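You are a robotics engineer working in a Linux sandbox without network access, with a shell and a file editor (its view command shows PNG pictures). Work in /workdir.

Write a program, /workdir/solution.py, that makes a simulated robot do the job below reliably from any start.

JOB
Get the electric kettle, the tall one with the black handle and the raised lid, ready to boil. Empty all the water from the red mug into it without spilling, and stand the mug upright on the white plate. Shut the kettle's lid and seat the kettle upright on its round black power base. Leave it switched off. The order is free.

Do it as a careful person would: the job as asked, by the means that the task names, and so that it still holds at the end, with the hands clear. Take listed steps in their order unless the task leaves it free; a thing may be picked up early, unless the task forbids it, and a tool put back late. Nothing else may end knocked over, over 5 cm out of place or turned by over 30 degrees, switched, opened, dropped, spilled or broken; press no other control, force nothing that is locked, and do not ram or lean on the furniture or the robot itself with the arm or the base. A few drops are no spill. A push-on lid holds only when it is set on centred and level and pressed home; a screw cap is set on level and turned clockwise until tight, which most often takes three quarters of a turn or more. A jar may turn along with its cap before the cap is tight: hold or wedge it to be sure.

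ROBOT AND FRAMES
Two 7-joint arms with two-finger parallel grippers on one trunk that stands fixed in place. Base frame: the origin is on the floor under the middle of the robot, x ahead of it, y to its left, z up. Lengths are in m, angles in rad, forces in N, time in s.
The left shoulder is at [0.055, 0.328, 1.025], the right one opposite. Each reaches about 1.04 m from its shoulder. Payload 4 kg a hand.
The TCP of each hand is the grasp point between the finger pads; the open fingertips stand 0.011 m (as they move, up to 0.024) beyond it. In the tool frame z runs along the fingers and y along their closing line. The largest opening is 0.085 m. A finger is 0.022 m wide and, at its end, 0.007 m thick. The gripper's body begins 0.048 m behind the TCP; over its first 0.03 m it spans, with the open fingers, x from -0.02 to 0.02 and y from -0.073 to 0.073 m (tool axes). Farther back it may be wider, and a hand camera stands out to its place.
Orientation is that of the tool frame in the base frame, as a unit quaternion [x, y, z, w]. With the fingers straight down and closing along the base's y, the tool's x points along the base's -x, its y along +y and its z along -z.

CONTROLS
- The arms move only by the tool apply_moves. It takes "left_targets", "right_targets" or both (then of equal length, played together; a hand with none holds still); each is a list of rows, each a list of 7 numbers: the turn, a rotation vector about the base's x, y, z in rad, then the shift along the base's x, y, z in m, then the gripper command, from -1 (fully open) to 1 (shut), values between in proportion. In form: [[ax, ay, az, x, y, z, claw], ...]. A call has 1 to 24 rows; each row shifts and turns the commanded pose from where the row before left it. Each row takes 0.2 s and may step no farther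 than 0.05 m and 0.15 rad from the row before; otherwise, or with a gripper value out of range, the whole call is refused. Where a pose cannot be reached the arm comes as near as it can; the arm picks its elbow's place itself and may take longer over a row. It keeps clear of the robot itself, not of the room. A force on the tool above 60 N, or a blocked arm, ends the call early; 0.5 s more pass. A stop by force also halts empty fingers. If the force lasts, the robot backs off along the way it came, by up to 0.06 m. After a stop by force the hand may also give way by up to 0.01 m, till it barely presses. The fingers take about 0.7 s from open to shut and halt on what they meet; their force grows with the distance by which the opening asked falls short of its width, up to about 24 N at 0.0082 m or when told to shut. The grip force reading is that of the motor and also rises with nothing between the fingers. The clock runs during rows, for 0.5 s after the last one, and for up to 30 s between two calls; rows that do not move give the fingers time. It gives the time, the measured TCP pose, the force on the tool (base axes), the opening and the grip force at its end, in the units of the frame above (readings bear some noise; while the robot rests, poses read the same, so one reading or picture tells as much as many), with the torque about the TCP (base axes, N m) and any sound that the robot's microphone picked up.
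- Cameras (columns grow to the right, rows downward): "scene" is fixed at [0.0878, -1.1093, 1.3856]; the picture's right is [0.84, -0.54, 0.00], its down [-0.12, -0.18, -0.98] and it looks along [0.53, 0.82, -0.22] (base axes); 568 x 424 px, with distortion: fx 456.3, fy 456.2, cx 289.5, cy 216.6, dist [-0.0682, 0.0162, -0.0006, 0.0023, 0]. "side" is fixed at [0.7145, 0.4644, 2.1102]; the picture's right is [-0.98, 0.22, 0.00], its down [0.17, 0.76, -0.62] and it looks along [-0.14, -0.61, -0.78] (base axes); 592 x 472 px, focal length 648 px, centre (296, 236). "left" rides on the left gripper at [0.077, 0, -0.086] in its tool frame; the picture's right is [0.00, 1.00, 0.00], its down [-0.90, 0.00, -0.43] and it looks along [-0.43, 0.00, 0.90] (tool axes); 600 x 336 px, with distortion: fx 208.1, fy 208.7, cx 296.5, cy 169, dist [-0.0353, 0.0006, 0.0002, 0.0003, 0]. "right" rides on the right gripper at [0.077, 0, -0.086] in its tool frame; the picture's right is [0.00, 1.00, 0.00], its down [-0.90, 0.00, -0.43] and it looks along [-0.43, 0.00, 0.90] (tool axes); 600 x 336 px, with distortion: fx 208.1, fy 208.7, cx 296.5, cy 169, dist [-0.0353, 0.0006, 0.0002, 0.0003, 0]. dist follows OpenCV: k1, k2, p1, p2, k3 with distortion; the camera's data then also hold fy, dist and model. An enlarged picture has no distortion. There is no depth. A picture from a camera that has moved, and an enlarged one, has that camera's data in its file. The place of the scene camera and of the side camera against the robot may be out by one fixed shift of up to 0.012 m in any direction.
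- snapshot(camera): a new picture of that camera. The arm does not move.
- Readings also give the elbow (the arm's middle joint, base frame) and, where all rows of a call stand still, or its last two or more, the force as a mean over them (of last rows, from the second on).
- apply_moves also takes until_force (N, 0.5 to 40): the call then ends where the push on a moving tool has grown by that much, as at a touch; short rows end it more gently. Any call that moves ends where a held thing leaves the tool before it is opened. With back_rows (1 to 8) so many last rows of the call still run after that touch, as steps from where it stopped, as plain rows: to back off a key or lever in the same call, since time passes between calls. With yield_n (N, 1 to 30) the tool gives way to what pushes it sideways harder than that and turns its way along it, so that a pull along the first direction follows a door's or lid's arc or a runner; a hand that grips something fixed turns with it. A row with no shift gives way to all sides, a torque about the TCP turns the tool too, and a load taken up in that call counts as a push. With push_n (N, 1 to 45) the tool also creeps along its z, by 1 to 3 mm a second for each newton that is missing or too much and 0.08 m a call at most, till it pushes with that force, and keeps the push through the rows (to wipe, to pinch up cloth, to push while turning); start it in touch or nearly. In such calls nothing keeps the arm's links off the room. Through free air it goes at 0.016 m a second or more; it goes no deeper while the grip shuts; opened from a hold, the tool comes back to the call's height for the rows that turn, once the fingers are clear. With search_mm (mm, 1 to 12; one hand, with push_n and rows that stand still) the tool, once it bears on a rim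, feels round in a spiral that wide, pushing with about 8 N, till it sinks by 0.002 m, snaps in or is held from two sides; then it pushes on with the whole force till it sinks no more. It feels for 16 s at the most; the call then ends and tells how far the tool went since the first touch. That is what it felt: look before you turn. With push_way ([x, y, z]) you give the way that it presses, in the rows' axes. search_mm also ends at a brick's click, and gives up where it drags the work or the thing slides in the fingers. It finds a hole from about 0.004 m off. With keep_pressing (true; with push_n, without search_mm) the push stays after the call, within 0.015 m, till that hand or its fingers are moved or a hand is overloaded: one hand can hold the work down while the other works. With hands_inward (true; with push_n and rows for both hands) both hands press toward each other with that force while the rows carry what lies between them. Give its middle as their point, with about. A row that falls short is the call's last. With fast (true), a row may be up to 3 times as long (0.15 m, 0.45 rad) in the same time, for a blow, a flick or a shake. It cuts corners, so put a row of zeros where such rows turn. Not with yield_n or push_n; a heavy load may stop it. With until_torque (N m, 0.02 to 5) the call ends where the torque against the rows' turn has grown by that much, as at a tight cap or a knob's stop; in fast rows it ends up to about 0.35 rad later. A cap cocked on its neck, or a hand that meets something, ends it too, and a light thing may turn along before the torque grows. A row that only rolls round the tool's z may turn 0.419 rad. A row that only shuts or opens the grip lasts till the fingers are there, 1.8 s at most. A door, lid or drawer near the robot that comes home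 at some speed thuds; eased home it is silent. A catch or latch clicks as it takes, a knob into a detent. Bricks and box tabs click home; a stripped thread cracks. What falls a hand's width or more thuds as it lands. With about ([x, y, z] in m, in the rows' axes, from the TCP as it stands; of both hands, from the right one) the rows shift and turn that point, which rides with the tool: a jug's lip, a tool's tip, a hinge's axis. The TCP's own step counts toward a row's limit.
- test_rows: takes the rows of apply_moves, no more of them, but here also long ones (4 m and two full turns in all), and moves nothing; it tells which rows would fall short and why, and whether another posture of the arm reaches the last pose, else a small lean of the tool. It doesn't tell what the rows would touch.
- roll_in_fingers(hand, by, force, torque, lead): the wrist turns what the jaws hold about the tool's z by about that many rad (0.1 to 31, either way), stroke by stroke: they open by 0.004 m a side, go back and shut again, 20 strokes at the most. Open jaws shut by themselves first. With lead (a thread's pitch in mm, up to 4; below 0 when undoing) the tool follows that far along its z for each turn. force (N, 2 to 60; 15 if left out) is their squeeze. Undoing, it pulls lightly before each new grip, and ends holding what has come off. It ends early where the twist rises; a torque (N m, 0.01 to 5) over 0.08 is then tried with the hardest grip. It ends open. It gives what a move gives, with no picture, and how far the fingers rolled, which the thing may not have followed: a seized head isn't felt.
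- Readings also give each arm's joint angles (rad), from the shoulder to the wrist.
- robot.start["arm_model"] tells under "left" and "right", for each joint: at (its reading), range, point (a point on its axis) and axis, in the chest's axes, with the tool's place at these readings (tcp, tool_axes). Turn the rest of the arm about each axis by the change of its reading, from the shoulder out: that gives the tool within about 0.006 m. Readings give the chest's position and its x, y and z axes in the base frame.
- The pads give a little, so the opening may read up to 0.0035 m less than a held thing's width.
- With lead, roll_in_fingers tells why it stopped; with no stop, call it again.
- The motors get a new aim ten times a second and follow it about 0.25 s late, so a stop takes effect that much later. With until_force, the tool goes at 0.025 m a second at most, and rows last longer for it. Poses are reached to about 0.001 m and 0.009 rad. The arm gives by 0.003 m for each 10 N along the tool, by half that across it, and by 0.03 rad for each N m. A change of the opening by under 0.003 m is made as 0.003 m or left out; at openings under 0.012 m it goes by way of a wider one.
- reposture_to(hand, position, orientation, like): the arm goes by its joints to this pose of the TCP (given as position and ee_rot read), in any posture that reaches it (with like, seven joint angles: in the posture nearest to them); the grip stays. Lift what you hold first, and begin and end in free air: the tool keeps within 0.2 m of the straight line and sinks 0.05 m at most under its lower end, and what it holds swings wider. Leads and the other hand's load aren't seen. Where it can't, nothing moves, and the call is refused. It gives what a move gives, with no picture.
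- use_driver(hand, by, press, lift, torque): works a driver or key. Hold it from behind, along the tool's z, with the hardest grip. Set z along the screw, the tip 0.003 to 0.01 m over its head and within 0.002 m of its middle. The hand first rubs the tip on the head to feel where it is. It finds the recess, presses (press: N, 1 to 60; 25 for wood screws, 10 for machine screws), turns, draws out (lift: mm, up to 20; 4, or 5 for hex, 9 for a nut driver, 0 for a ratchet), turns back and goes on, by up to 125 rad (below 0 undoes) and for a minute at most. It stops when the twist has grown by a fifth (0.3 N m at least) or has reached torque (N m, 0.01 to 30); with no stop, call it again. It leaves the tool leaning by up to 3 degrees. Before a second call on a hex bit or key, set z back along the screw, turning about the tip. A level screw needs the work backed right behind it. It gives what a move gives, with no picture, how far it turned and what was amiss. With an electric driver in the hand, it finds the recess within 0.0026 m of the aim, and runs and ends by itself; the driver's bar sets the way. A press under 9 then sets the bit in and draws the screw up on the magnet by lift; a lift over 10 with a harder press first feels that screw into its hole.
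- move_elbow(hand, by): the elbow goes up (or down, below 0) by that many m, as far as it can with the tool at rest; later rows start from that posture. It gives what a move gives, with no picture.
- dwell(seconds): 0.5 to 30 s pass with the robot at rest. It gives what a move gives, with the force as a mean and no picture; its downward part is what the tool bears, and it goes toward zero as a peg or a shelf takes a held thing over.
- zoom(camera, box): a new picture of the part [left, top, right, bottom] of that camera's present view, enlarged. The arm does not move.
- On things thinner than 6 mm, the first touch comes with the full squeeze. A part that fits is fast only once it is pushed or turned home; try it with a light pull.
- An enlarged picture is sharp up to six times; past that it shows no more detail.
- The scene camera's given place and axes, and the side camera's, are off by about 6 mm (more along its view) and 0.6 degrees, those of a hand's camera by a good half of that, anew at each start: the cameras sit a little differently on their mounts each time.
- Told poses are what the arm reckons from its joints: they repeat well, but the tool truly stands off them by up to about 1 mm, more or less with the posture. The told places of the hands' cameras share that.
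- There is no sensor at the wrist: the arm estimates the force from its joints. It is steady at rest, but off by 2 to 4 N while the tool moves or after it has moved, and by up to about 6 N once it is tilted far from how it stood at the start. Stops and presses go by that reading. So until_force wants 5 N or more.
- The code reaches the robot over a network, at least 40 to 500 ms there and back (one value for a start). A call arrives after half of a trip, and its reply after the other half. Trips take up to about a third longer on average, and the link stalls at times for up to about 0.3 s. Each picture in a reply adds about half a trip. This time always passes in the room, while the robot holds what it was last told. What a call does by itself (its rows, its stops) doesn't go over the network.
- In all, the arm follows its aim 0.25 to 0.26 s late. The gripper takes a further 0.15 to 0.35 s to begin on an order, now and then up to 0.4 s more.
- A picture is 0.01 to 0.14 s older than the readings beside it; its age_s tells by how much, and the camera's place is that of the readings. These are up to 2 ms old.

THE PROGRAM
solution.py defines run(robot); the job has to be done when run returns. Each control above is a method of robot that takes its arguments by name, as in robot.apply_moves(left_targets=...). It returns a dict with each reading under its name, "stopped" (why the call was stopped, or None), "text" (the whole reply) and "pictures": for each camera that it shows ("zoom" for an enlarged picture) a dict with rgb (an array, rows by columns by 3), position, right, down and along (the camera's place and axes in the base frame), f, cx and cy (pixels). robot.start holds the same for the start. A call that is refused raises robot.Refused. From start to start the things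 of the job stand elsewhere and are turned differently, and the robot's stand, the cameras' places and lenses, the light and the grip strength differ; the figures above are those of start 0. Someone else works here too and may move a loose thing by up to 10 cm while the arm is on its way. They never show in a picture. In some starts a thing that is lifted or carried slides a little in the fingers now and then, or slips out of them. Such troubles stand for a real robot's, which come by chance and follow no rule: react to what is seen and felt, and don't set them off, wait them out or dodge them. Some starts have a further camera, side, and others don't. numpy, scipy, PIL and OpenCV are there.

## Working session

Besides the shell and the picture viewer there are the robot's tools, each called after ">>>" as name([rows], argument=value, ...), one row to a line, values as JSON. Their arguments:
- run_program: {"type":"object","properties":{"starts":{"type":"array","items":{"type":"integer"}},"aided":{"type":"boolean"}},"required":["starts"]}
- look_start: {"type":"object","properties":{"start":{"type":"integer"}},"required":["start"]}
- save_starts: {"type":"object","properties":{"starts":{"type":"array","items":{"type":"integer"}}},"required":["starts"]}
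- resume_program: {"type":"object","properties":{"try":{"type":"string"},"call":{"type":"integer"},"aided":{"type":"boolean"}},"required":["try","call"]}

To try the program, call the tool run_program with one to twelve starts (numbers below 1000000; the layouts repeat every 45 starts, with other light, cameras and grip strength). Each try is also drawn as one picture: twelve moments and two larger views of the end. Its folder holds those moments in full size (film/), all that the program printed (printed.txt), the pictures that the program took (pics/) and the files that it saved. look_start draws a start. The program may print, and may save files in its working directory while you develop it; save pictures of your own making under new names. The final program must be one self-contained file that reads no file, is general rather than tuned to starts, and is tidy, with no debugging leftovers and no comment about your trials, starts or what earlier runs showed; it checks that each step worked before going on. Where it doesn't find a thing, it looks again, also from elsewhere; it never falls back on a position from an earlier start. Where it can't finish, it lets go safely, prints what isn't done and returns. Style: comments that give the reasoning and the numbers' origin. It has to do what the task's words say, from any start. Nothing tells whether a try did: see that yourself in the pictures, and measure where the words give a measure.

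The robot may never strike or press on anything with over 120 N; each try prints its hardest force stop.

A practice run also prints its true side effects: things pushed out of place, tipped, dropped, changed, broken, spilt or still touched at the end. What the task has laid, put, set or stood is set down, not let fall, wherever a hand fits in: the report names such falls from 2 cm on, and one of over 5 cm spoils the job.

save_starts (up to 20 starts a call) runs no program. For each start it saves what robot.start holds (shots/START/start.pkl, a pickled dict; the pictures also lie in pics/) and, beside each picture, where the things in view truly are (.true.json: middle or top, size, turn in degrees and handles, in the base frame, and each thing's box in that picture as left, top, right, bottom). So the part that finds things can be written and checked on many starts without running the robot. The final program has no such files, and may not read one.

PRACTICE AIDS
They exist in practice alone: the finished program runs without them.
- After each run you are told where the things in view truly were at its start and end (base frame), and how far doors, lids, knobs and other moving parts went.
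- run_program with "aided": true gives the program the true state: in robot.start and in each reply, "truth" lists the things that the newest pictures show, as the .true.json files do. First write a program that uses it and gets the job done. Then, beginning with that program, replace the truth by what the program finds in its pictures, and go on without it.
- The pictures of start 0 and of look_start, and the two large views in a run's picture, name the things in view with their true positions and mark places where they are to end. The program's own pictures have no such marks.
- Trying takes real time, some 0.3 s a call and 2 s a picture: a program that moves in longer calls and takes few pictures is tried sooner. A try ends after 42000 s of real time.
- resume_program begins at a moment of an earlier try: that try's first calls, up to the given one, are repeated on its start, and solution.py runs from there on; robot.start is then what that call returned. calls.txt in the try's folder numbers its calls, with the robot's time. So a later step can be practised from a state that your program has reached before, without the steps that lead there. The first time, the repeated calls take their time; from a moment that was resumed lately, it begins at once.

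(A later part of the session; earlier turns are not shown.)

```bash
cd /workdir; cat src/d_plan.py
```

```text
# ---------------------------------------------------------------- planning

# A stretch of each of n candidate moves: the tool's poses (n x m), the opening, the thing held with its
# n poses in the tool frame, the things that may come nearer than usual and how near, the weight borne.
Leg = namedtuple("Leg", "path gap load near weight", defaults=(None, {}, 0))
Plan = namedtuple("Plan", "cost arm paths angles gap")
# Ways to hold a thing: its n poses in the tool frame with their costs, and the openings before and on it.
Grasps = namedtuple("Grasps", "thing holds costs gap width")

ROOM, EASE = 0.012, 0.04  # the least clearance allowed, and the one past which more is worth nothing
TOUCH = -1.0  # the clearance allowed to a thing that is meant to be touched
BACK = 0.08  # from this far back the hand goes in for a grasp
HIGH = 1.33  # the raised lid ends at 1.24, and a change of posture may sink the tool by 0.05
POUR = 112 * DEG  # the mug runs dry at about 100 degrees

# Places high over the front of the worktop from which a hand sees it: TCP, azimuth, pitch.
# The first one is where the hand waits and watches while the other one works.
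LOOKOUTS = {side: [aimed(place, azimuth * DEG, pitch * DEG) for place, azimuth, pitch in rows] for side, rows in {
    "right": [([0.45, -0.58, 1.36], 30, 30), ([0.45, -0.33, 1.35], 0, 50), ([0.50, -0.06, 1.35], 10, 50),
              ([0.58, -0.30, 1.35], -30, 45), ([0.45, -0.62, 1.35], -5, 45)],
    "left": [([0.52, 0.36, 1.36], -62, 20), ([0.40, 0.24, 1.38], -40, 35), ([0.60, 0.30, 1.33], -75, 18)]}.items()}


def pitch_of(tool):
    return np.arcsin(np.clip(-tool[..., 2, 2], -1, 1))


def raised(arm, tool):
    """The tool taken up above all things; made less steep, and drawn in, as the arm needs to get there."""
    outward = heading(bearing(origin(tool) - arm.chain.shoulder))
    steep = np.maximum(pitch_of(tool) - 55 * DEG, 0)
    tool = turned(tool, origin(tool), steep[..., None] * np.cross(outward, UP))
    lift = np.maximum(HIGH - origin(tool)[..., 2], 0)[..., None] * UP
    wrist = origin(backed(tool, WRIST)) + lift - arm.chain.shoulder
    span = np.sqrt(np.maximum(0.66 ** 2 - wrist[..., 2] ** 2, 0.3 ** 2))
    excess = np.maximum(norm(wrist[..., :2]) - span, 0)
    return shifted(tool, lift - excess[..., None] * heading(bearing(wrist)))


def approach(arm, grasps, back):
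    """Down from above, then in along the fingers."""
    grasp = grasps.thing.pose @ inverse(grasps.holds)
    ready = backed(grasp, back)
    return [Leg(route([raised(arm, ready), ready], [4]), grasps.gap),
            Leg(line(ready, grasp, 8), grasps.gap, None, {grasps.thing: -0.001})]


def retreat(arm, grasp, gap, thing):
    ready = backed(grasp, BACK)
    return [Leg(route([grasp, ready, raised(arm, ready)], [4, 4])[:, 1:], gap, None, {thing: TOUCH})]


def spread(legs, index):
    """Legs repeated so that each candidate can go on in several ways."""
    return [leg._replace(path=leg.path[index], load=leg.load and (leg.load[0], leg.load[1][index])) for leg in legs]


class Planner:
    """Makes candidates for each step and ranks those that the arm can follow without touching."""

    def __init__(self, arms, things):
        self.arms, self.things = arms, things
        self.mug, self.kettle, self.plate, self.base = things
        self.whim = 0.0  # how far chance may upset the ranking, so that a plan that has failed is not made again
        self.wary = False  # whether the grip has proved weak, so that the best pitch for a grasp counts for more
        self.random = np.random.default_rng(0)
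        self.waiting = {}  # for each arm, the spheres that cover the other one at its first lookout
        for arm, other in zip(arms, arms[::-1]):
            tool = LOOKOUTS[other.side][0]
            hull = np.vstack([placed_spheres(hand_hull(OPEN), tool),
                              spheres(other.chain.links(other.chain.easiest(tool)), LINK)])
            self.waiting[arm] = np.vstack([hull[hull[:, 3] > 0.02], spheres(origin(backed(tool, 0.035)), 0.07)])

    def stray(self, centres, radii):
        """How deep spheres dip into unknown space.

        Only the room between the robot and the things is known to be free. Beyond it stand walls
        and appliances, taken to be up to 0.35 m tall.
        """
        edge = [thing.place + circle(thing.RADIUS + thing.AROUND, 0, 16) for thing in self.things]
        outline = ConvexHull(np.vstack(edge + [[[0, 0.7, 0], [0, -0.7, 0]]])[:, :2]).equations
        outside = (centres[..., :2] @ outline[:, :2].T + outline[:, 2]).max(-1)
        return np.maximum(np.minimum(outside, COUNTER + 0.35 - centres[..., 2]) + radii, 0)

    def snug(self, hull):
        """Clearances for a move out of a tight spot: what is near the spheres already may stay as near."""
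        rooms = {thing: (thing.distance(hull[:, :3]) - hull[:, 3]).min() - 0.003 for thing in self.things}
        return {thing: room for thing, room in rooms.items() if room < ROOM}

    def judge(self, arm, centres, radii, near):
        """The cost of spheres along each of n paths: infinite if they come too near to anything."""
        spare = np.full(centres.shape[:-1], np.inf)
        radii, tight = np.broadcast_to(radii, spare.shape), np.zeros(spare.shape, bool)
        for thing in self.things:
            if near.get(thing) != TOUCH:
                close = norm(centres - thing.middle) < thing.REACH + EASE + radii
                room = thing.distance(centres[close]) - radii[close]
                tight[close] |= room < near.get(thing, ROOM)
                if thing not in near:
                    spare[close] = np.minimum(spare[close], room)
        big, other = radii > 0.03, self.waiting[arm]
        tight[big] |= (cdist(centres[big], other[:, :3]) - other[:, 3]).min(1) - radii[big] < 0.04
        cost = 25 * np.maximum(EASE - spare.min((1, 2)), 0) + 25 * self.stray(centres, radii).max((1, 2))
        return np.where(tight.any((1, 2)), np.inf, cost)

    def weigh(self, arm, legs, cost):
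        """Adds to the costs what the hand and its load meet along the legs."""
        cost = cost.copy()
        for leg in legs:
            wrist = origin(backed(leg.path, WRIST))
            span = norm(wrist - arm.chain.shoulder)
            # The arm folds to 0.24 m and stretches to 0.735 m; the trunk stands behind x = 0.1.
            cost[((span < 0.24) | (span > 0.725) | (wrist[..., 0] < 0.12)).any(1)] = np.inf
        worst = np.zeros(len(cost))
        for leg in legs:
            hand, near = hand_hull(leg.gap), {**leg.near, **({leg.load[0]: TOUCH} if leg.load else {})}
            alive = np.flatnonzero(np.isfinite(cost + worst))
            for part in np.array_split(alive, len(alive) // 200 + 1) if len(alive) else []:
                centres = apply(leg.path[part], hand[:, :3])
                added = self.judge(arm, centres, hand[:, 3], near)
                added[(centres[..., 2] - hand[:, 3]).min((1, 2)) < COUNTER + 0.002] = np.inf
                if leg.load:
                    hull, frames = leg.load[0].hull(), leg.path[part] @ leg.load[1][part, None]
                    added = np.maximum(added, self.judge(arm, apply(frames, hull[:, :3]), hull[:, 3], near))
                worst[part] = np.maximum(worst[part], added)
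        return cost + worst

    def openings(self, arm, tools, swings):
        """Postures in which to begin at n poses: for each, the pose's number, its angles and its cost.

        A straight move from the present posture is the cheapest; others take a move by the joints.
        """
        postures, slack = arm.chain.follow(np.tile(arm.angles, (len(tools), 1)), line(arm.pose, tools, 12))
        direct = np.flatnonzero(slack > 0.1)
        index, swing, bend = choices(np.arange(len(tools)), np.array(swings) * DEG, [1, -1])
        return (np.r_[direct, index], np.vstack([postures[direct, -1], arm.chain.postures(tools[index], swing, bend)]),
                np.r_[0 * direct, 0.3 + 0.2 * np.abs(swing)])

    def burden(self, arm, legs, postures):
        """The cost of the arm's postures along the legs: what its links meet, and what its joints must do."""
        links = arm.chain.links(postures)
        cost = self.judge(arm, links, LINK, {leg.load[0]: TOUCH for leg in legs if leg.load})
        # An elbow that hangs out to the side sweeps over what stands beside the robot.
        cost += np.interp(links[..., 4, 2].min(1), [1.05, 1.13, 1.3], [30, 1, 0])
        # The mast is 0.027 m in radius and the elbow's housing stands out by 0.08 m; the robot dodges it only a little.
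        cost += np.interp(to_polyline(links, MAST).min((1, 2)), [0.03, 0.1, 0.14], [20, 2, 0])
        # Where the wrist is nearly straight its joints race, and the robot may take another way than this one.
        cost += 3 * np.maximum(np.abs(np.diff(postures, axis=1)).max((1, 2)) - 0.55, 0)
        strain = np.zeros(len(cost))
        for leg, angles in zip(legs, np.split(postures, np.cumsum([leg.path.shape[1] for leg in legs]), 1)):
            if leg.weight:
                centres = origin(leg.path @ leg.load[1][:, None])
                strain = np.maximum(strain, arm.chain.strain(angles, leg.weight, centres).max(1))
        return cost + np.interp(strain, [0.9, 0.97, 1, 1.08], [0, 0.7, 2.5, 20], right=np.inf)

    def rank(self, arm, legs, cost, from_here=False):
        """The best plans among candidates, best first; from_here keeps the arm's present posture."""
        cost = self.weigh(arm, legs, cost + self.whim * self.random.random(len(cost)))
        order = np.argsort(cost)[:np.isfinite(cost).sum()]
        # With the elbow swung aside, the joints' bearings take part of a heavy load off their motors.
        swings = [0, 30, -30, 55, -55] if any(leg.weight > 10 for leg in legs) else [0, 30, -30]
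        found, size = [], 200 if from_here else 40
        for picked in [order[first:first + size] for first in range(0, len(order), size)][:8]:
            if len(found) >= 6 and cost[picked[0]] > found[0].cost - 0.3:
                break
            paths = np.concatenate([leg.path[picked] for leg in legs], 1)
            if from_here:
                index, added = np.arange(len(picked)), np.zeros(len(picked))
                seeds = np.tile(arm.angles, (len(picked), 1))
            else:
                index, seeds, added = self.openings(arm, paths[:, 0], swings)
            postures, slack = arm.chain.follow(seeds, paths[index])
            good = slack > (0 if from_here else 0.1)
            if good.any():
                picked, postures = picked[index[good]], postures[good]
                totals = cost[picked] + added[good] + 3 * np.maximum(0.5 - slack[good], 0)
                totals += self.burden(arm, spread(legs, picked), postures)
                found += [Plan(total, arm, [leg.path[i] for leg in legs], angles[0], legs[0].gap)
                          for total, i, angles in zip(totals, picked, postures) if np.isfinite(total)]
                found.sort(key=lambda plan: plan.cost)
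        return found

    def fetch(self, arm, grasps, uses, lifting):
        """Plans that take a thing and go on with one of the moves that uses(arm, tool, hold) offers."""
        cramped = np.isinf(self.weigh(arm, approach(arm, grasps, BACK), grasps.costs))
        legs = approach(arm, grasps, BACK + 0.05 * cramped)  # farther back, the hand comes down clear of the raised lid
        keep = np.flatnonzero(np.isfinite(self.weigh(arm, legs, grasps.costs)))
        if not len(keep):
            return []
        holds = grasps.thing.settled(grasps.holds) if lifting else grasps.holds
        index, more, added = uses(arm, legs[-1].path[keep, -1], holds[keep])
        return self.rank(arm, spread(legs, keep[index]) + more, grasps.costs[keep[index]] + added)

    def go_on(self, arm, uses):
        """The same for a thing that is held already."""
        _, (first, *legs), cost = uses(arm, arm.pose[None], arm.hold[None])
        snug = self.snug(placed_spheres(hand_hull(arm.gap), arm.pose))
        near = {**first.near, **{thing: min(room, first.near.get(thing, ROOM)) for thing, room in snug.items()}}
        return self.rank(arm, [first._replace(near=near), *legs], cost, from_here=True)

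    def exits(self, arm):
        """Ways for an empty hand out from between the things and up.

        A finger in a handle's loop leaves it most freely on a flat way; so flat ways come first.
        """
        slope, length = choices(np.array([0, 0.5, 1]) * pitch_of(arm.pose), [0, 0.05, BACK, 0.11, 0.15, 0.2])
        way = np.sin(slope)[:, None] * UP - np.cos(slope)[:, None] * heading(bearing(arm.pose[:3, 2]))
        clear = shifted(arm.pose, length[:, None] * way)
        near = self.snug(placed_spheres(hand_hull(arm.gap), arm.pose))
        legs = [Leg(line(arm.pose, clear, 8), arm.gap, None, near), Leg(line(clear, raised(arm, clear), 8), arm.gap)]
        cost = np.abs(slope - 0.5 * pitch_of(arm.pose)) + 5 * np.abs(length - BACK)
        return self.rank(arm, legs, cost, from_here=True)

    # Both vessels are taken by the upright part of the handle, from the side, with one finger
    # through the loop. The jaws then close in the plane in which the weight tries to tip them and
    # hold by their shape, and the hand stays far from the water. It comes in a little from the
    # outside, which keeps its knuckle off the wall.

    def by_handle(self, thing, grip):
        side, skew, pitch = choices([-1, 1], np.array(grip.skews) * DEG, np.array(grip.pitches) * DEG)
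        roll = standing([0, 0, 0], side * grip.roll * DEG)
        tool = backed(aimed(grip.place, side * skew, pitch), grip.short) @ roll
        costs = (8 if self.wary else 2) * np.abs(pitch - pitch[0]) + 20 * np.abs(skew - skew[0])
        return Grasps(thing, inverse(tool), costs, grip.gap, grip.width)

    def by_body(self):
        """Across the mug's top from any side but those where a finger would meet the handle."""
        azimuth, pitch = choices(np.r_[-50:51:10, 130:231:10] * DEG, np.array([40, 55, 70, 89]) * DEG)
        tool = backed(aimed([0, 0, Mug.HEIGHT - 0.02], azimuth, pitch), 0.002)
        costs = np.abs(np.sin(azimuth)) + 0.5 * np.abs(pitch - 55 * DEG)
        return Grasps(self.mug, inverse(tool), costs, OPEN, 2 * Mug.RADIUS)

    def swivels(self, grasps, yaw):
        """Turning a thing where it stands, as near to a yaw as one grasp allows; None if it is there."""
        thing = grasps.thing
        wanted = wrap(yaw - yaw_of(thing.pose))
        turns = wanted + np.arange(-360, 361, 10) * DEG
        turns = turns[(np.abs(wrap(turns - wanted)) < abs(wanted) - 15 * DEG) & (np.abs(turns) < 200 * DEG)]
        costs = 3 * np.abs(wrap(turns - wanted)) + 0.2 * np.abs(turns)
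        near = self.snug(placed_spheres(thing.hull(), thing.pose))

        def uses(arm, tool, hold):
            index, pick = choices(np.arange(len(tool)), np.arange(len(turns)))
            turning = standing([0, 0, 0], np.outer(turns[pick], np.linspace(0, 1, 11)[1:]))
            path = thing.pose @ turning @ inverse(hold[index])[:, None]
            legs = [Leg(path, grasps.width, (thing, hold[index]), near)]
            return index, legs + retreat(arm, path[:, -1], grasps.gap, thing), costs[pick]
        return uses if len(turns) else None

    # A carry has three legs, after each of which there is a look, and a fourth that does the work.

    def pours(self, arm, tool, hold):
        """The mug goes up, to the kettle, and through the tilt, over the lip opposite its handle."""
        step = 15 if len(tool) > 1 else 5  # with a single hold there is time for a finer choice
        index, yaw, side, extra, detour = choices(
            np.arange(len(tool)), np.arange(-180, 180, step) * DEG, np.array([0, -20, 20, -40, 40]) * DEG,
            [0, 0.015, 0.035], [0.05, 0.13])
        tool, hold = tool[index], hold[index]
        mug = tool @ hold
        way = -heading(yaw + side)
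        tilts = np.linspace(0, POUR, 9)
        # At first the water clings to the mug's wall and runs back along it, so the lip begins beyond
        # the middle of the mouth; later the water flies on, and the lip draws back. It stays as low
        # as the mug's wall allows over the kettle's rim.
        ahead = np.interp(tilts, [60 * DEG, 90 * DEG], [0.01, -0.012])
        wall = np.minimum(Mug.HEIGHT * np.cos(tilts), (ahead + 0.057) / np.tan(tilts + 1e-6))
        height = 0.014 + np.maximum(wall, 0.006)
        mouth = apply(self.kettle.pose, Kettle.HEIGHT * UP[None]) + extra[:, None] * UP
        lip = mouth[:, None] + ahead[:, None] * way[:, None] + height[:, None] * UP
        from_lip = standing(-Mug.RADIUS * way - Mug.HEIGHT * UP, yaw)
        tilting = pose(lip, np.cross(UP, way)[:, None] * tilts[:, None]) @ from_lip[:, None]
        beside = shifted(tilting[:, 0], -detour[:, None] * way)
        level = self.mug.carried(mug)
        lifted = self.mug.at_height(level, origin(beside)[:, 2])
        grip, load, width = inverse(hold)[:, None], (self.mug, hold), Mug.GRIP.width
        near = {self.kettle: 0.005, **self.snug(placed_spheres(self.mug.hull(), self.mug.pose))}
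        last_look = np.concatenate([line(beside, tilting[:, 0], 2), tilting[:, 1:3]], 1)
        legs = [Leg(route([mug, level, lifted], [1, 4]) @ grip, width, load, near),
                Leg(line(lifted, beside, 7) @ grip, width, load),
                Leg(last_look @ grip, width, load, {self.kettle: 0.009}),
                Leg(tilting[:, 3:] @ grip, width, load, {self.kettle: 0.009})]
        return index, legs, 40 * extra + 0.2 * np.abs(wrap(yaw - yaw_of(mug))) + 1.2 * np.abs(side) + detour

    def deliveries(self, thing, dish):
        """A vessel goes onto its dish, low over the worktop where there is room, and the hand away.

        The last look may be taken a little short of a far dish. If the shoulder then yields at full reach,
        the dish takes the last few newtons off it.
        """
        def uses(arm, tool, hold):
            reach = (dish.place - arm.chain.shoulder) * [1, 1, 0]
            heights = [0.04, 0.135, 0.34] if thing is self.mug else [0.04, 0.135]  # over a dish, the mug, the lid
            index, yaw, bow, height, short = choices(
                np.arange(len(tool)), np.arange(-180, 180, 10) * DEG, [0, 0.06, 0.12, -0.1], heights,
                [0, 0.03] if norm(reach) > 0.8 else [0])
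            tool, hold = tool[index], hold[index]
            now = tool @ hold
            hanging = thing.carried(now)
            landed = thing.landing(hanging, dish.seat() @ standing([0, 0, 0], yaw))
            hover = shifted(landed, 0.03 * UP - short[:, None] * unit(reach))
            level = np.maximum.reduce([COUNTER + height, thing.bottom(now), thing.bottom(hover)])
            lifted, over = thing.at_height(hanging, level), thing.at_height(hover, level)
            aside = np.cross(UP, unit(origin(over) - origin(lifted)))
            middle = shifted(line(lifted, over, 2)[:, 0], bow[:, None] * aside)
            grip, load, width, weight = inverse(hold)[:, None], (thing, hold), thing.GRIP.width, thing.WEIGHT
            near = {**self.snug(placed_spheres(thing.hull(), thing.pose)), dish: TOUCH}
            legs = [Leg(route([now, hanging, lifted], [1, 2]) @ grip, width, load, near, weight),
                    Leg(line(lifted, middle, 6) @ grip, width, load, near, weight),
                    Leg(route([middle, over, hover], [6, 3])[:, 1:] @ grip, width, load, {dish: TOUCH}, weight),
                    Leg(line(hover, landed, 1) @ grip, width, load, {self.plate: TOUCH, self.base: TOUCH})]
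            cost = 2 * np.abs(bow) + 20 * (height - 0.04) + 0.15 * np.abs(wrap(yaw - yaw_of(now)))
            if thing is self.mug:  # a handle that points at a near power base would stand in the kettle's way
                to_base = self.base.place - dish.place
                cost += np.interp(norm(to_base), [0.16, 0.22], [5, 0.3]) * np.maximum(np.cos(yaw - bearing(to_base)), 0)
            else:  # a handle at 130 degrees to the line of reach keeps the arm's own weight farthest in
                awry = np.abs(np.abs(wrap(yaw - bearing(reach))) - 130 * DEG)
                cost += max(norm(reach) - 0.72, 0) * (12 * awry + 100 * (0.03 - short))
            return index, legs + retreat(arm, landed @ grip[:, 0], thing.GRIP.gap, thing), cost
        return uses

    def shoves(self, arm):
        """Shut fingers push the base off the plate. They pass just over the rim, so the push ends as the base drops."""
        plate, base = self.plate, self.base
        way = unit((base.place - plate.place) * [1, 1, 0])
        skew, pitch = choices(np.arange(-45, 46, 15) * DEG, np.array([45, 55, 65]) * DEG)
        rim = plate.place + (Plate.RADIUS - 0.003) * way + (Plate.HEIGHT + 0.01) * UP
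        past = backed(aimed(rim, bearing(way) + skew, pitch), fingertip(0))
        ready, near = shifted(past, -0.065 * way), {plate: 0.002, base: TOUCH}
        legs = [Leg(route([raised(arm, ready), ready], [4]), 0, None, {plate: 0.002}),
                Leg(line(ready, past, 4), 0, None, near), *retreat(arm, past, 0, base)]
        return self.rank(arm, legs, np.abs(skew) + np.abs(pitch - 55 * DEG))

    # The lid falls shut once it is pushed a little way, and latches when its knob is pressed.

    def nudges(self, arm):
        kettle = self.kettle
        azimuth, pitch, aside = choices(np.arange(-120, 121, 15) * DEG, np.array([25, 40, 55]) * DEG, [0, -0.03, 0.03])
        way = -kettle.pose[:3, 0]
        edge = apply(kettle.pose @ kettle.lid_frame(), np.outer(aside, [0, 1, 0]) - [0.02, 0, 0])
        touch = backed(aimed(edge, azimuth, pitch), fingertip(0) - 0.005)
        ready, past = shifted(touch, -0.065 * way), shifted(touch, 0.03 * way)
        legs = [Leg(route([raised(arm, ready), ready], [4]), 0), Leg(line(ready, past, 4), 0, None, {kettle: TOUCH}),
                Leg(line(past, raised(arm, past), 2), 0, None, {kettle: TOUCH})]
        cost = 0.5 * (1 - np.cos(azimuth - bearing(way))) + np.abs(pitch - 40 * DEG) + 40 * np.abs(aside)
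        return self.rank(arm, legs, cost)

    def presses(self, arm):
        kettle = self.kettle
        azimuth, pitch = choices(np.arange(-120, 121, 15) * DEG, np.array([35, 45, 55, 65]) * DEG)
        knob = apply(kettle.pose @ kettle.lid_frame(), Kettle.KNOB[None])[0]
        touch = backed(aimed(knob + 0.007 * UP, azimuth, pitch), fingertip(0) - 0.003)
        ready = shifted(touch, 0.035 * UP)
        legs = [Leg(route([raised(arm, ready), ready], [2]), 0), Leg(line(ready, touch, 2), 0, None, {kettle: TOUCH}),
                Leg(line(touch, raised(arm, ready), 2), 0, None, {kettle: TOUCH})]
        return self.rank(arm, legs, np.abs(pitch - 60 * DEG))
```

```bash
cd /workdir; cat src/c_arm.py src/e_camera.py; cat dev/replay.py v/pl.py v/q7.py
```

```text
# ---------------------------------------------------------------- the arms

OPEN = 0.085
UPPER_ARM, FOREARM, WRIST = 0.421, 0.314, 0.31  # from the shoulder to the elbow, the wrist's centre and the TCP
LINK = 0.055  # the radius that covers the arm's links
ARM_WEIGHTS = 19.5, 19.2, 10.1  # the arm's own weight (N), lumped at the elbow, the wrist and the TCP
MAST = np.array([[-0.055, 0, 0.75], [-0.055, 0, 1.53], [0.03, 0, 1.53]])  # between the shoulders, with its head
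SHOULDER_TORQUE, WRIST_TORQUE = 34.5, 7.9  # reckoned with these weights, the motors give way past this (N m)


def fingertip(gap):
    """How far the fingertips stand beyond the TCP; they swing forward as they close."""
    return np.interp(gap, [0, 0.025, 0.047, 0.07, OPEN], [0.0245, 0.024, 0.021, 0.016, 0.011])


def hand_hull(gap):
    """Spheres (x, y, z, radius) in the tool frame that cover the hand, measured on side views."""
    tip, half = fingertip(gap), gap / 2
    x, y, z = choices([-0.005, 0.005], [-1, 1], [0.006, 0.018, 0.030])
    parts = [spheres(np.column_stack([x, y * (half + 0.0065), tip - z]), 0.0065)]
    x, y = choices([-0.006, 0.006], [-1, 1])
    knuckle, root = np.array([half + 0.015, tip - 0.051]), np.array([0.046 + 0.12 * gap, -0.072])
    for across, back in (knuckle, (knuckle + root) / 2, root):
        parts.append(spheres(np.column_stack([x, y * across, np.full(4, back)]), 0.013))
    x, y = choices([-0.012, 0, 0.012], [-0.014, 0, 0.014])
    return np.vstack(parts + [
        spheres(np.column_stack([x, y, np.full(9, -0.058)]), 0.010),  # palm
        spheres([[0, 0, -0.085]], 0.030),
        spheres([[0, 0, z] for z in (-0.115, -0.15, -0.19, -0.23, -0.27)], 0.042),
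        spheres([[0, 0, -WRIST]], LINK),
        spheres([[0.079, 0, -0.095], [-0.043, 0, -0.088], [-0.043, 0, -0.108]], 0.021),  # camera, its weight
        spheres([[0.053, y, -0.152] for y in (-0.03, 0, 0.03)], 0.021)])  # the wrist's own camera housing


class Chain:
    """One arm's kinematics, for many postures at once."""

    def __init__(self, start, side):
        model = start["arm_model"][side]
        chest = pose(start["chest position"])
        chest[:3, :3] = np.transpose(start["chest axes"])
        tool = pose(model["tcp"], Rotation.from_matrix(np.transpose(model["tool_axes"])).as_rotvec())
        self.tool = chest @ tool
        self.rest = np.array(model["at"])
        self.low, self.high = np.transpose(model["range"])
        self.points = apply(chest, np.array(model["point"]))
        self.axes = unit(np.array(model["axis"]) @ chest[:3, :3].T)
        self.cross = np.cross(np.eye(3), self.axes[:, None])
        self.shoulder = self.points[1]
        tool, _, axes = self.forward(np.zeros((1, 7)))
        self.upright, self.senses = tool[0, :3, :3], axes[0].sum(1).round()

    def forward(self, angles):
        """The tool's poses, and the joints' places and axes, for n x 7 angles."""
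        count, change = len(angles), angles - self.rest
        turn, shift = np.tile(np.eye(3), (count, 1, 1)), np.zeros((count, 3))
        points, axes = np.empty((count, 7, 3)), np.empty((count, 7, 3))
        for i, cross in enumerate(self.cross):
            points[:, i], axes[:, i] = turn @ self.points[i] + shift, turn @ self.axes[i]
            angle = change[:, i, None, None]
            turn = turn @ (np.eye(3) + np.sin(angle) * cross + (1 - np.cos(angle)) * (cross @ cross))
            shift = points[:, i] - turn @ self.points[i]
        moved = np.tile(np.eye(4), (count, 1, 1))
        moved[:, :3, :3], moved[:, :3, 3] = turn, shift
        return moved @ self.tool, points, axes

    def solve(self, angles, goal, rounds):
        """Damped least squares. Like the robot, it spends the spare joint on turning the joints least."""
        for left in range(rounds, -1, -1):
            tool, points, axes = self.forward(angles)
            twist = np.cross(tool[:, :3, :3], goal[..., :3, :3], axis=-2).sum(-1) / 2
            error = np.hstack([origin(goal) - origin(tool), WRIST * twist])
            if not left:
                flipped = np.einsum("...ij,...ij", tool[:, :3, :3], goal[..., :3, :3]) < 1
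                return angles, norm(error) + flipped
            jacobian = np.concatenate([np.cross(axes, origin(tool)[:, None] - points), WRIST * axes], 2)
            weights = np.linalg.solve(np.swapaxes(jacobian, 1, 2) @ jacobian + 1e-4 * np.eye(6), error[..., None])
            step = (jacobian @ weights)[..., 0]
            step *= np.minimum(1, 0.4 / (np.abs(step).max(1, keepdims=True) + 1e-9))
            angles = np.clip(angles + step, self.low, self.high)

    def postures(self, goals, swing, bend):
        """Postures for n poses, with the elbow swung left from its highest place and the wrist bent to a side (+-1).

        Shoulder and wrist are nearly ball joints, each a turn about z, y and z; a few steps do the rest.
        """
        def ball(turn, sign):
            return (np.arctan2(sign * turn[:, 1, 2], sign * turn[:, 0, 2]),
                    sign * np.arccos(np.clip(turn[:, 2, 2], -1, 1)),
                    np.arctan2(sign * turn[:, 2, 1], -sign * turn[:, 2, 0]))

        wrist = origin(backed(goals, WRIST)) - self.shoulder
        span, out, aside = norm(wrist), unit(wrist), unit(np.cross(UP, wrist))
        lean = np.cos(swing)[:, None] * np.cross(out, aside) + np.sin(swing)[:, None] * aside
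        along = np.clip((UPPER_ARM ** 2 + span ** 2 - FOREARM ** 2) / (2 * UPPER_ARM * span), -1, 1)[:, None]
        upper, hinge = along * out + np.sqrt(1 - along ** 2) * lean, np.cross(lean, out)
        elbow = np.arccos(np.clip((span ** 2 - UPPER_ARM ** 2 - FOREARM ** 2) / (2 * UPPER_ARM * FOREARM), -1, 1))
        at_shoulder = np.stack([np.cross(hinge, upper), hinge, upper], -1)
        at_elbow = at_shoulder @ pose(turn=np.outer(elbow, [0, 1, 0]))[:, :3, :3]
        at_wrist = np.swapaxes(at_elbow, 1, 2) @ goals[:, :3, :3] @ self.upright.T
        leans_back = np.abs(wrap(bearing(upper) - bearing(out))) > 120 * DEG
        angles = np.column_stack([*ball(at_shoulder, 1 - 2 * leans_back), elbow, *ball(at_wrist, bend)])
        return self.solve(np.clip(angles * self.senses, self.low, self.high), goals, 4)[0]

    def easiest(self, goal):
        """The least twisted posture for one pose with the elbow up."""
        return min(self.postures(np.array([goal, goal]), np.zeros(2), np.array([1, -1])), key=norm)

    def follow(self, angles, paths):
        """Postures along n paths, and each path's least distance to a joint's end (-1: not followed)."""
        postures, slack = np.zeros(paths.shape[:2] + (7,)), np.full(len(paths), np.inf)
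        alive = np.arange(len(paths))
        for i in range(paths.shape[1]):
            before = angles
            angles, error = self.solve(angles, paths[alive, i], 4)
            # Near a singular posture the joints race; such a path is as bad as one out of reach.
            kept = (error < 0.004) & (np.abs(angles - before).max(1, initial=0) < 0.9)
            # The elbow's last 0.35 rad before it is straight add under 0.012 m of reach.
            ends = np.minimum(np.minimum(angles - self.low, self.high - angles).min(1, initial=9), angles[:, 3] - 0.35)
            postures[alive, i], slack[alive] = angles, np.where(kept, np.minimum(slack[alive], ends), -1)
            angles, alive = angles[kept], alive[kept]
            if not len(alive):
                break
        return postures, slack

    def strain(self, angles, weight, centre):
        """The share of its strength that the most burdened joint needs for the arm and a load at this centre."""
        tool, joints, axes = self.forward(angles.reshape(-1, 7))
        loads = list(zip((*ARM_WEIGHTS, weight), (joints[:, 3], joints[:, 5], origin(tool), centre.reshape(-1, 3))))
        shares, in_hand = [], loads[2:]
        for i, limit, borne in ((1, SHOULDER_TORQUE, loads), (4, WRIST_TORQUE, in_hand), (5, WRIST_TORQUE, in_hand)):
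            moment = np.cross(sum(force * (place - joints[:, i]) for force, place in borne), UP)
            shares.append(np.abs((moment * axes[:, i]).sum(-1)) / limit)
        return np.max(shares, 0).reshape(angles.shape[:-1])

    def links(self, angles):
        """Centres of spheres along the upper arm's outer half and the forearm."""
        joints = self.forward(angles.reshape(-1, 7))[1]
        part = np.linspace(0, 1, 5)[:, None]
        pieces = [joints[:, None, a] + part * (joints[:, None, b] - joints[:, None, a]) for a, b in ((2, 3), (3, 5))]
        return np.concatenate(pieces, 1).reshape(angles.shape[:-1] + (10, 3))


class Arm:
    """One arm: its last readings and its elementary moves."""

    def __init__(self, robot, side):
        self.robot, self.side = robot, side
        self.chain = Chain(robot.start, side)
        self.claw = -1.0
        self.load = self.hold = None  # the thing held, and its pose in the tool frame
        self.heard = ""
        self.read(robot.start)

    def read(self, reply):
        def reading(name):
            return np.array(reply[f"{self.side}_{name}"], float)

        self.pose = pose(reading("position"), Rotation.from_quat(reading("ee_rot")).as_rotvec())
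        self.angles, self.force = reading("joint angles"), reading("ft_force")
        self.gap = float(reading("finger_gap"))
        self.heard += " ".join(row for row in reply["text"].splitlines() if row.startswith("heard"))
        if self.load:
            self.load.pose = self.pose @ self.hold
        return reply

    def hull(self):
        return np.vstack([placed_spheres(hand_hull(self.gap), self.pose), spheres(self.chain.links(self.angles), LINK)])

    def rows(self, path, step, turn):
        """Rows of even speed from the present pose through the poses of a path."""
        keys = np.concatenate([self.pose[None], np.reshape(path, (-1, 4, 4))])
        turns = turn_between(keys[:-1], keys[1:])
        spans = np.maximum(norm(np.diff(origin(keys), axis=0)) / step, norm(turns) / turn) + 1e-6
        run = np.r_[0, np.cumsum(spans)]
        # The speed rises and falls over two rows, so that water and loads stay calm.
        speed = np.ones(int(np.ceil(run[-1])) + 2)
        speed[[0, -1]] = 0.35
        at = np.cumsum(speed) * run[-1] / speed.sum()
        leg = np.clip(np.searchsorted(run, at) - 1, 0, len(spans) - 1)
        part = ((at - run[leg]) / spans[leg])[:, None]
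        poses = pose(turn=turns[leg] * part) @ keys[leg]
        poses[:, :3, 3] = origin(keys[leg]) + part * (origin(keys[leg + 1]) - origin(keys[leg]))
        return self.steps(poses)

    def steps(self, poses):
        poses = np.concatenate([self.pose[None], poses])
        moves = np.hstack([turn_between(poses[:-1], poses[1:]), np.diff(origin(poses), axis=0)])
        return [[*map(float, move), self.claw] for move in moves]

    def play(self, rows, **options):
        """Runs rows; returns why the arm stopped early, or None."""
        for part in np.array_split(np.arange(len(rows)), -(-len(rows) // 24)):
            targets = {f"{self.side}_targets": [rows[i] for i in part]}
            reply = self.read(self.robot.apply_moves(**targets, **options))
            if reply["stopped"]:
                return reply["stopped"]
        return None

    def move(self, path, step=0.03, turn=0.1, **options):
        return self.play(self.rows(path, step, turn), **options)

    def at(self, goal):
        return alike(self.pose, goal, 0.008, 0.06)

    def set_gap(self, gap):
        self.claw = float(np.clip(1 - 2 * gap / OPEN, -1, 1))
        self.play([[0.0] * 6 + [self.claw]])

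    def rest(self, seconds):
        self.read(self.robot.dwell(seconds=seconds))

    def can_follow(self, path):
        """The robot's own verdict on a path from here, since it picks its elbow itself."""
        picked = path[np.unique(np.linspace(0, len(path) - 1, 24).round().astype(int))]
        reply = self.robot.test_rows(**{f"{self.side}_targets": self.steps(picked)})
        return "would fall short" not in reply["text"]

    def reposture(self, angles, goal=None):
        goal = self.chain.forward(angles[None])[0][0] if goal is None else goal
        try:
            self.read(self.robot.reposture_to(
                hand=self.side, position=origin(goal).tolist(), like=angles.tolist(),
                orientation=Rotation.from_matrix(goal[:3, :3]).as_quat().tolist()))
        except self.robot.Refused:
            return False
        return self.at(goal)



# ---------------------------------------------------------------- the cameras

class View:
    """One picture, with the camera's told pose and the spheres that cover the arms at that time."""

    def __init__(self, camera, picture, blockers):
        self.camera, self.blockers = camera, blockers
        axes = np.transpose([picture[axis] for axis in ("right", "down", "along")])
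        self.told = pose(picture["position"], Rotation.from_matrix(axes).as_rotvec())
        self.focal = np.array([picture["f"], picture.get("fy", picture["f"])])
        self.centre = np.array([picture["cx"], picture["cy"]])
        self.distortion = picture.get("dist", np.zeros(5))
        self.rgb = np.asarray(picture["rgb"], np.float32)
        self.size = np.array(self.rgb.shape[1::-1])

    @property
    def pose(self):
        return self.told @ pose(self.camera.error[:3], self.camera.error[3:])

    def project(self, points, frame=None):
        """Pixels of points in the base frame; points behind the camera land far outside."""
        frame = self.pose if frame is None else frame
        local = (points - origin(frame)) @ frame[:3, :3]
        x, y = np.moveaxis(np.clip(local[..., :2] / np.maximum(local[..., 2:], 1e-6), -2.2, 2.2), -1, 0)
        k1, k2, p1, p2, k3 = self.distortion
        r2 = x * x + y * y
        gain = 1 + r2 * (k1 + r2 * (k2 + r2 * k3))
        bent = [x * gain + 2 * p1 * x * y + p2 * (r2 + 2 * x * x), y * gain + p1 * (r2 + 2 * y * y) + 2 * p2 * x * y]
        return self.centre + self.focal * np.stack(bent, -1)

    def contains(self, pixels, margin=2):
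        return ((pixels > margin) & (pixels < self.size - 1 - margin)).all(-1)

    def colours(self, points):
        """The picture's colours at a table of points."""
        pixels = self.project(points).astype(np.float32)
        return cv2.remap(self.rgb, pixels, None, cv2.INTER_LINEAR, borderMode=cv2.BORDER_REPLICATE)


def unblocked(points, eye, blockers):
    """Which points the eye sees past the spheres; those that hold the eye itself do not count."""
    centres, radii = blockers[:, :3] - eye, blockers[:, 3]
    rays = unit(points - eye)
    along = np.clip(rays @ centres.T, 0, norm(points - eye)[:, None])
    hit = norm(centres) ** 2 - 2 * along * (rays @ centres.T) + along ** 2 < (radii + 0.002) ** 2
    return ~(hit & (norm(centres) > radii + 0.01)).any(1)


class Camera:
    """A camera on a hand or in the room, with the error of its told pose as far as that is known."""

    def __init__(self, robot, name, arms):
        self.robot, self.name, self.arms = robot, name, arms
        self.arm = next((arm for arm in arms if arm.side == name), None)
        self.error = np.zeros(6)  # a shift and a turn, in its own axes
        # The spreads of that error are those that the robot's description gives.
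        self.spread = np.array([2, 2, 4, 5, 5, 5] if self.arm else [9, 9, 12, 10, 10, 10]) / 1000
        self.trusted = self.arm is not None
        self.first = View(self, robot.start["pictures"][name], np.zeros((0, 4)))
        self.mount = inverse(self.arm.pose) @ self.first.told if self.arm else self.first.told

    @property
    def pose(self):
        told = self.arm.pose @ self.mount if self.arm else self.mount
        return told @ pose(self.error[:3], self.error[3:])

    def blockers(self):
        return np.vstack([arm.hull() for arm in self.arms])

    def wide(self):
        return View(self, self.robot.snapshot(camera=self.name)["pictures"][self.name], self.blockers())

    def close_up(self, points, margin):
        """An enlarged picture of these points and of a margin round them."""
        frame, size = self.pose, self.first.size
        pixels = self.first.project(points, frame)
        margin = margin * self.first.focal / norm(points - origin(frame)).min()
        low, high = np.maximum(pixels.min(0) - margin, 0), np.minimum(pixels.max(0) + margin, size)
        half = size / 2 * np.clip(((high - low) / size).max(), 1 / 6, 1)  # past six times it shows no more
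        middle = np.clip((low + high) / 2, half, size - half)
        box = np.rint(np.r_[middle - half, middle + half]).astype(int).tolist()
        return View(self, self.robot.zoom(camera=self.name, box=box)["pictures"]["zoom"], self.blockers())
import sys,pickle,time,glob,os,json
os.environ.setdefault('OMP_NUM_THREADS','1')
exec(compile(''.join(open(f).read() for f in sorted(glob.glob('/workdir/src/*.py'))),'/workdir/solution.py','exec'))
from PIL import Image
np.set_printoptions(precision=3,suppress=True,linewidth=170)
class O: pass
class Run:
    def __init__(s,name):
        s.d=d=f'/workdir/runs/{name}'; s.LOG,s.VIEWS=pickle.load(open(d+'/log.pkl','rb'))
        s.files=[f for f in sorted(glob.glob(d+'/pics/*.png'),key=lambda f:int(os.path.basename(f).split('_')[0])) if '/000_' not in f]
        n=int(name.split('start')[1]); rb=O(); rb.start=pickle.load(open('/workdir/shots/%d/start.pkl'%(n%45),'rb'))
        rb.start['pictures']={os.path.basename(f)[4:-4]:s.picture(f) for f in glob.glob(d+'/pics/000_*.png')}
        s.arms=[Arm(rb,'right'),Arm(rb,'left')]; s.things=[Mug(),Kettle(),Plate(),Base()]; s.E=Eyes(rb,s.arms,s.things); s.cams={c.name:c for c in s.E.cameras}; s.by={t.name:t for t in s.things}
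    def picture(s,f):
        p=json.load(open(f[:-4]+'.json')); p['rgb']=np.array(Image.open(f).convert('RGB')); return p
    def view(s,k):
        c,b=s.VIEWS[k]; return View(s.cams[c],s.picture(s.files[k-1]),b)
    def at(s,i,when='before'):
        e=s.LOG[i]; st=e[when]
        for t in s.things: t.pose=st['things'][t.name]
        s.things[1].lid=st['lid']
        for n,x in st['errors'].items(): s.cams[n].error=x
        for a in s.arms:
            a.pose,a.angles,a.gap,ld,a.hold=st['arms'][a.side]; a.load=s.by.get(ld)
        V=[s.view(k) for k in range(e['first'],e['last']+1)]
        s.E.close_ups=lambda t,cs,m:[(v,t) for v in V]
        return e,V
    def draw(s,V,things,out='/workdir/v/a.png',cols=3):
        ims=[]
        for v in V:
            im=v.rgb.astype(np.uint8)[...,::-1].copy()
            for t in things:
                P=visible_edges(t,s.things,origin(v.pose),v.blockers)[0]
                for p in v.project(P): cv2.circle(im,tuple(int(x) for x in p),1,(0,255,0),-1)
            c=np.zeros((480,600,3),np.uint8); c[:im.shape[0],:im.shape[1]]=im[:480,:600]; ims.append(c)
        while len(ims)%cols: ims.append(0*ims[0])
        cv2.imwrite(out,np.vstack([np.hstack(ims[i:i+cols]) for i in range(0,len(ims),cols)]))
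NAMES = {'mug': 'mug', 'kettle': 'electric kettle', 'plate': 'side plate', 'power base': 'kettle base'}
MID = {'mug': [.0182, 0, .0475], 'kettle': [.032, 0, .111], 'plate': [0, 0, .01], 'power base': [0, 0, .0115]}
def err(e,t):
    T=e['T'][NAMES[t.name]]; d=(apply(t.pose,np.array([MID[t.name]]))[0]-T['centre'])*1000
    return 'e(%.0f %.0f %.0f)'%tuple(d)+(' y%.0f/%.0f'%(yaw_of(t.pose)/DEG,T['yaw']) if t.HANDLE is not None else '')+' t%.0f/%d'%(tilt_of(t.pose)/DEG,T['tilt'])
import glob,json,os,numpy as np,sys,cv2
from PIL import Image
# pl.py RUN lo hi [RUN lo hi ...] : plate views rectified on the floor plane (x up, y left)
rows=[]
A=sys.argv[1:]
for run,lo,hi in zip(A[::3],A[1::3],A[2::3]):
    al=[f for f in sorted(glob.glob(f'runs/{run}/pics/*.png'),key=lambda f:int(os.path.basename(f).split('_')[0])) if '/000_' not in f]
    ims=[]
    for i,f in enumerate(al):
        if not int(lo)<=i<int(hi) or 'zoom' not in f: continue
        j=json.load(open(f[:-4]+'.json')); im=np.array(Image.open(f).convert('RGB'))
        x,y=np.mgrid[0.12:-0.12:-0.001,0.12:-0.12:-0.001]; P=np.stack([x+.511,y-.388,0*x+.93],-1)-j['position']
        d=P@j['along']; u=P@j['right']/d*j['f']+j['cx']; v=P@j['down']/d*j['f']+j['cy']
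        ins=(u>0)&(u<im.shape[1])&(v>0)&(v<im.shape[0])&(d>0)
        if ins[50:190,50:190].mean()<0.95: continue
        r=cv2.remap(im,u.astype('f4'),v.astype('f4'),cv2.INTER_LINEAR)[...,::-1].copy()
        cv2.circle(r,(120,120),30,(0,200,0),1); e=np.array(j['position'])-[.511,-.388,.93]
        cv2.putText(r,'%d az%.0f el%.0f'%(i,np.degrees(np.arctan2(e[1],e[0])),np.degrees(np.arctan2(e[2],np.hypot(*e[:2])))),(2,12),0,.45,(0,255,255),1); ims.append(r)
    ims=ims[:16]
    while len(ims)%8: ims.append(np.zeros((240,240,3),np.uint8))
    rows+=[np.hstack(ims[k:k+8]) for k in range(0,len(ims),8)]
cv2.imwrite('v/a.png',np.vstack(rows))
exec(open('/workdir/dev/replay.py').read())
import re
rb=O(); rb.start=pickle.load(open('/workdir/shots/0/start.pkl','rb')); C=Chain(rb.start,'right')
n=0;rows=[]
for d in sorted(glob.glob('runs/02[6-9]*')+glob.glob('runs/03*')):
    if not os.path.exists(d+'/log.pkl'): continue
    L=pickle.load(open(d+'/log.pkl','rb'))[0]; txt=open(d+'/out.txt').read()
    for m in re.finditer(r'convey right  (plate|power base)(.*?)(end pose|RETRY)',txt,re.S):
        ids=[int(x) for x in re.findall(r'HELD.*#(\d+)',m.group(2))]
        if len(ids)<3 and 'blocked' not in m.group(2): continue
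        if len(ids)==2 and '035_start136' in d: ids.append(43)
        if len(ids)<3: continue
        name='mug' if m.group(1)=='plate' else 'kettle'
        A=[L[i]['before']['arms']['right'] for i in ids[-2:]]; h=A[0][4]; mid,hover=A[0][0]@h,A[1][0]@h
        over=shifted(hover,max(origin(mid)[2]-origin(hover)[2],0)*UP)
        path=route([mid,over,hover,shifted(hover,-.03*UP)],[6,3,1])[1:]@inverse(h)
        post,sl=C.follow(A[0][1][None],path[None]); ez=C.links(post[0])[:,4,2]; real=C.links(A[1][1])[4,2]; n+=1
        dev=np.abs(post[0,-2]-A[1][1]).max()
        rows.append((sl[0],ez.min(),real,dev))
        if sl[0]<0.05 or real<1.15 or ez.min()<1.15: print(os.path.basename(d),name,'slack %.2f pred ez %.2f real %.2f dev %.2f q6 %.2f'%(sl[0],ez.min(),real,dev,A[0][1][5]))
print(n)
```

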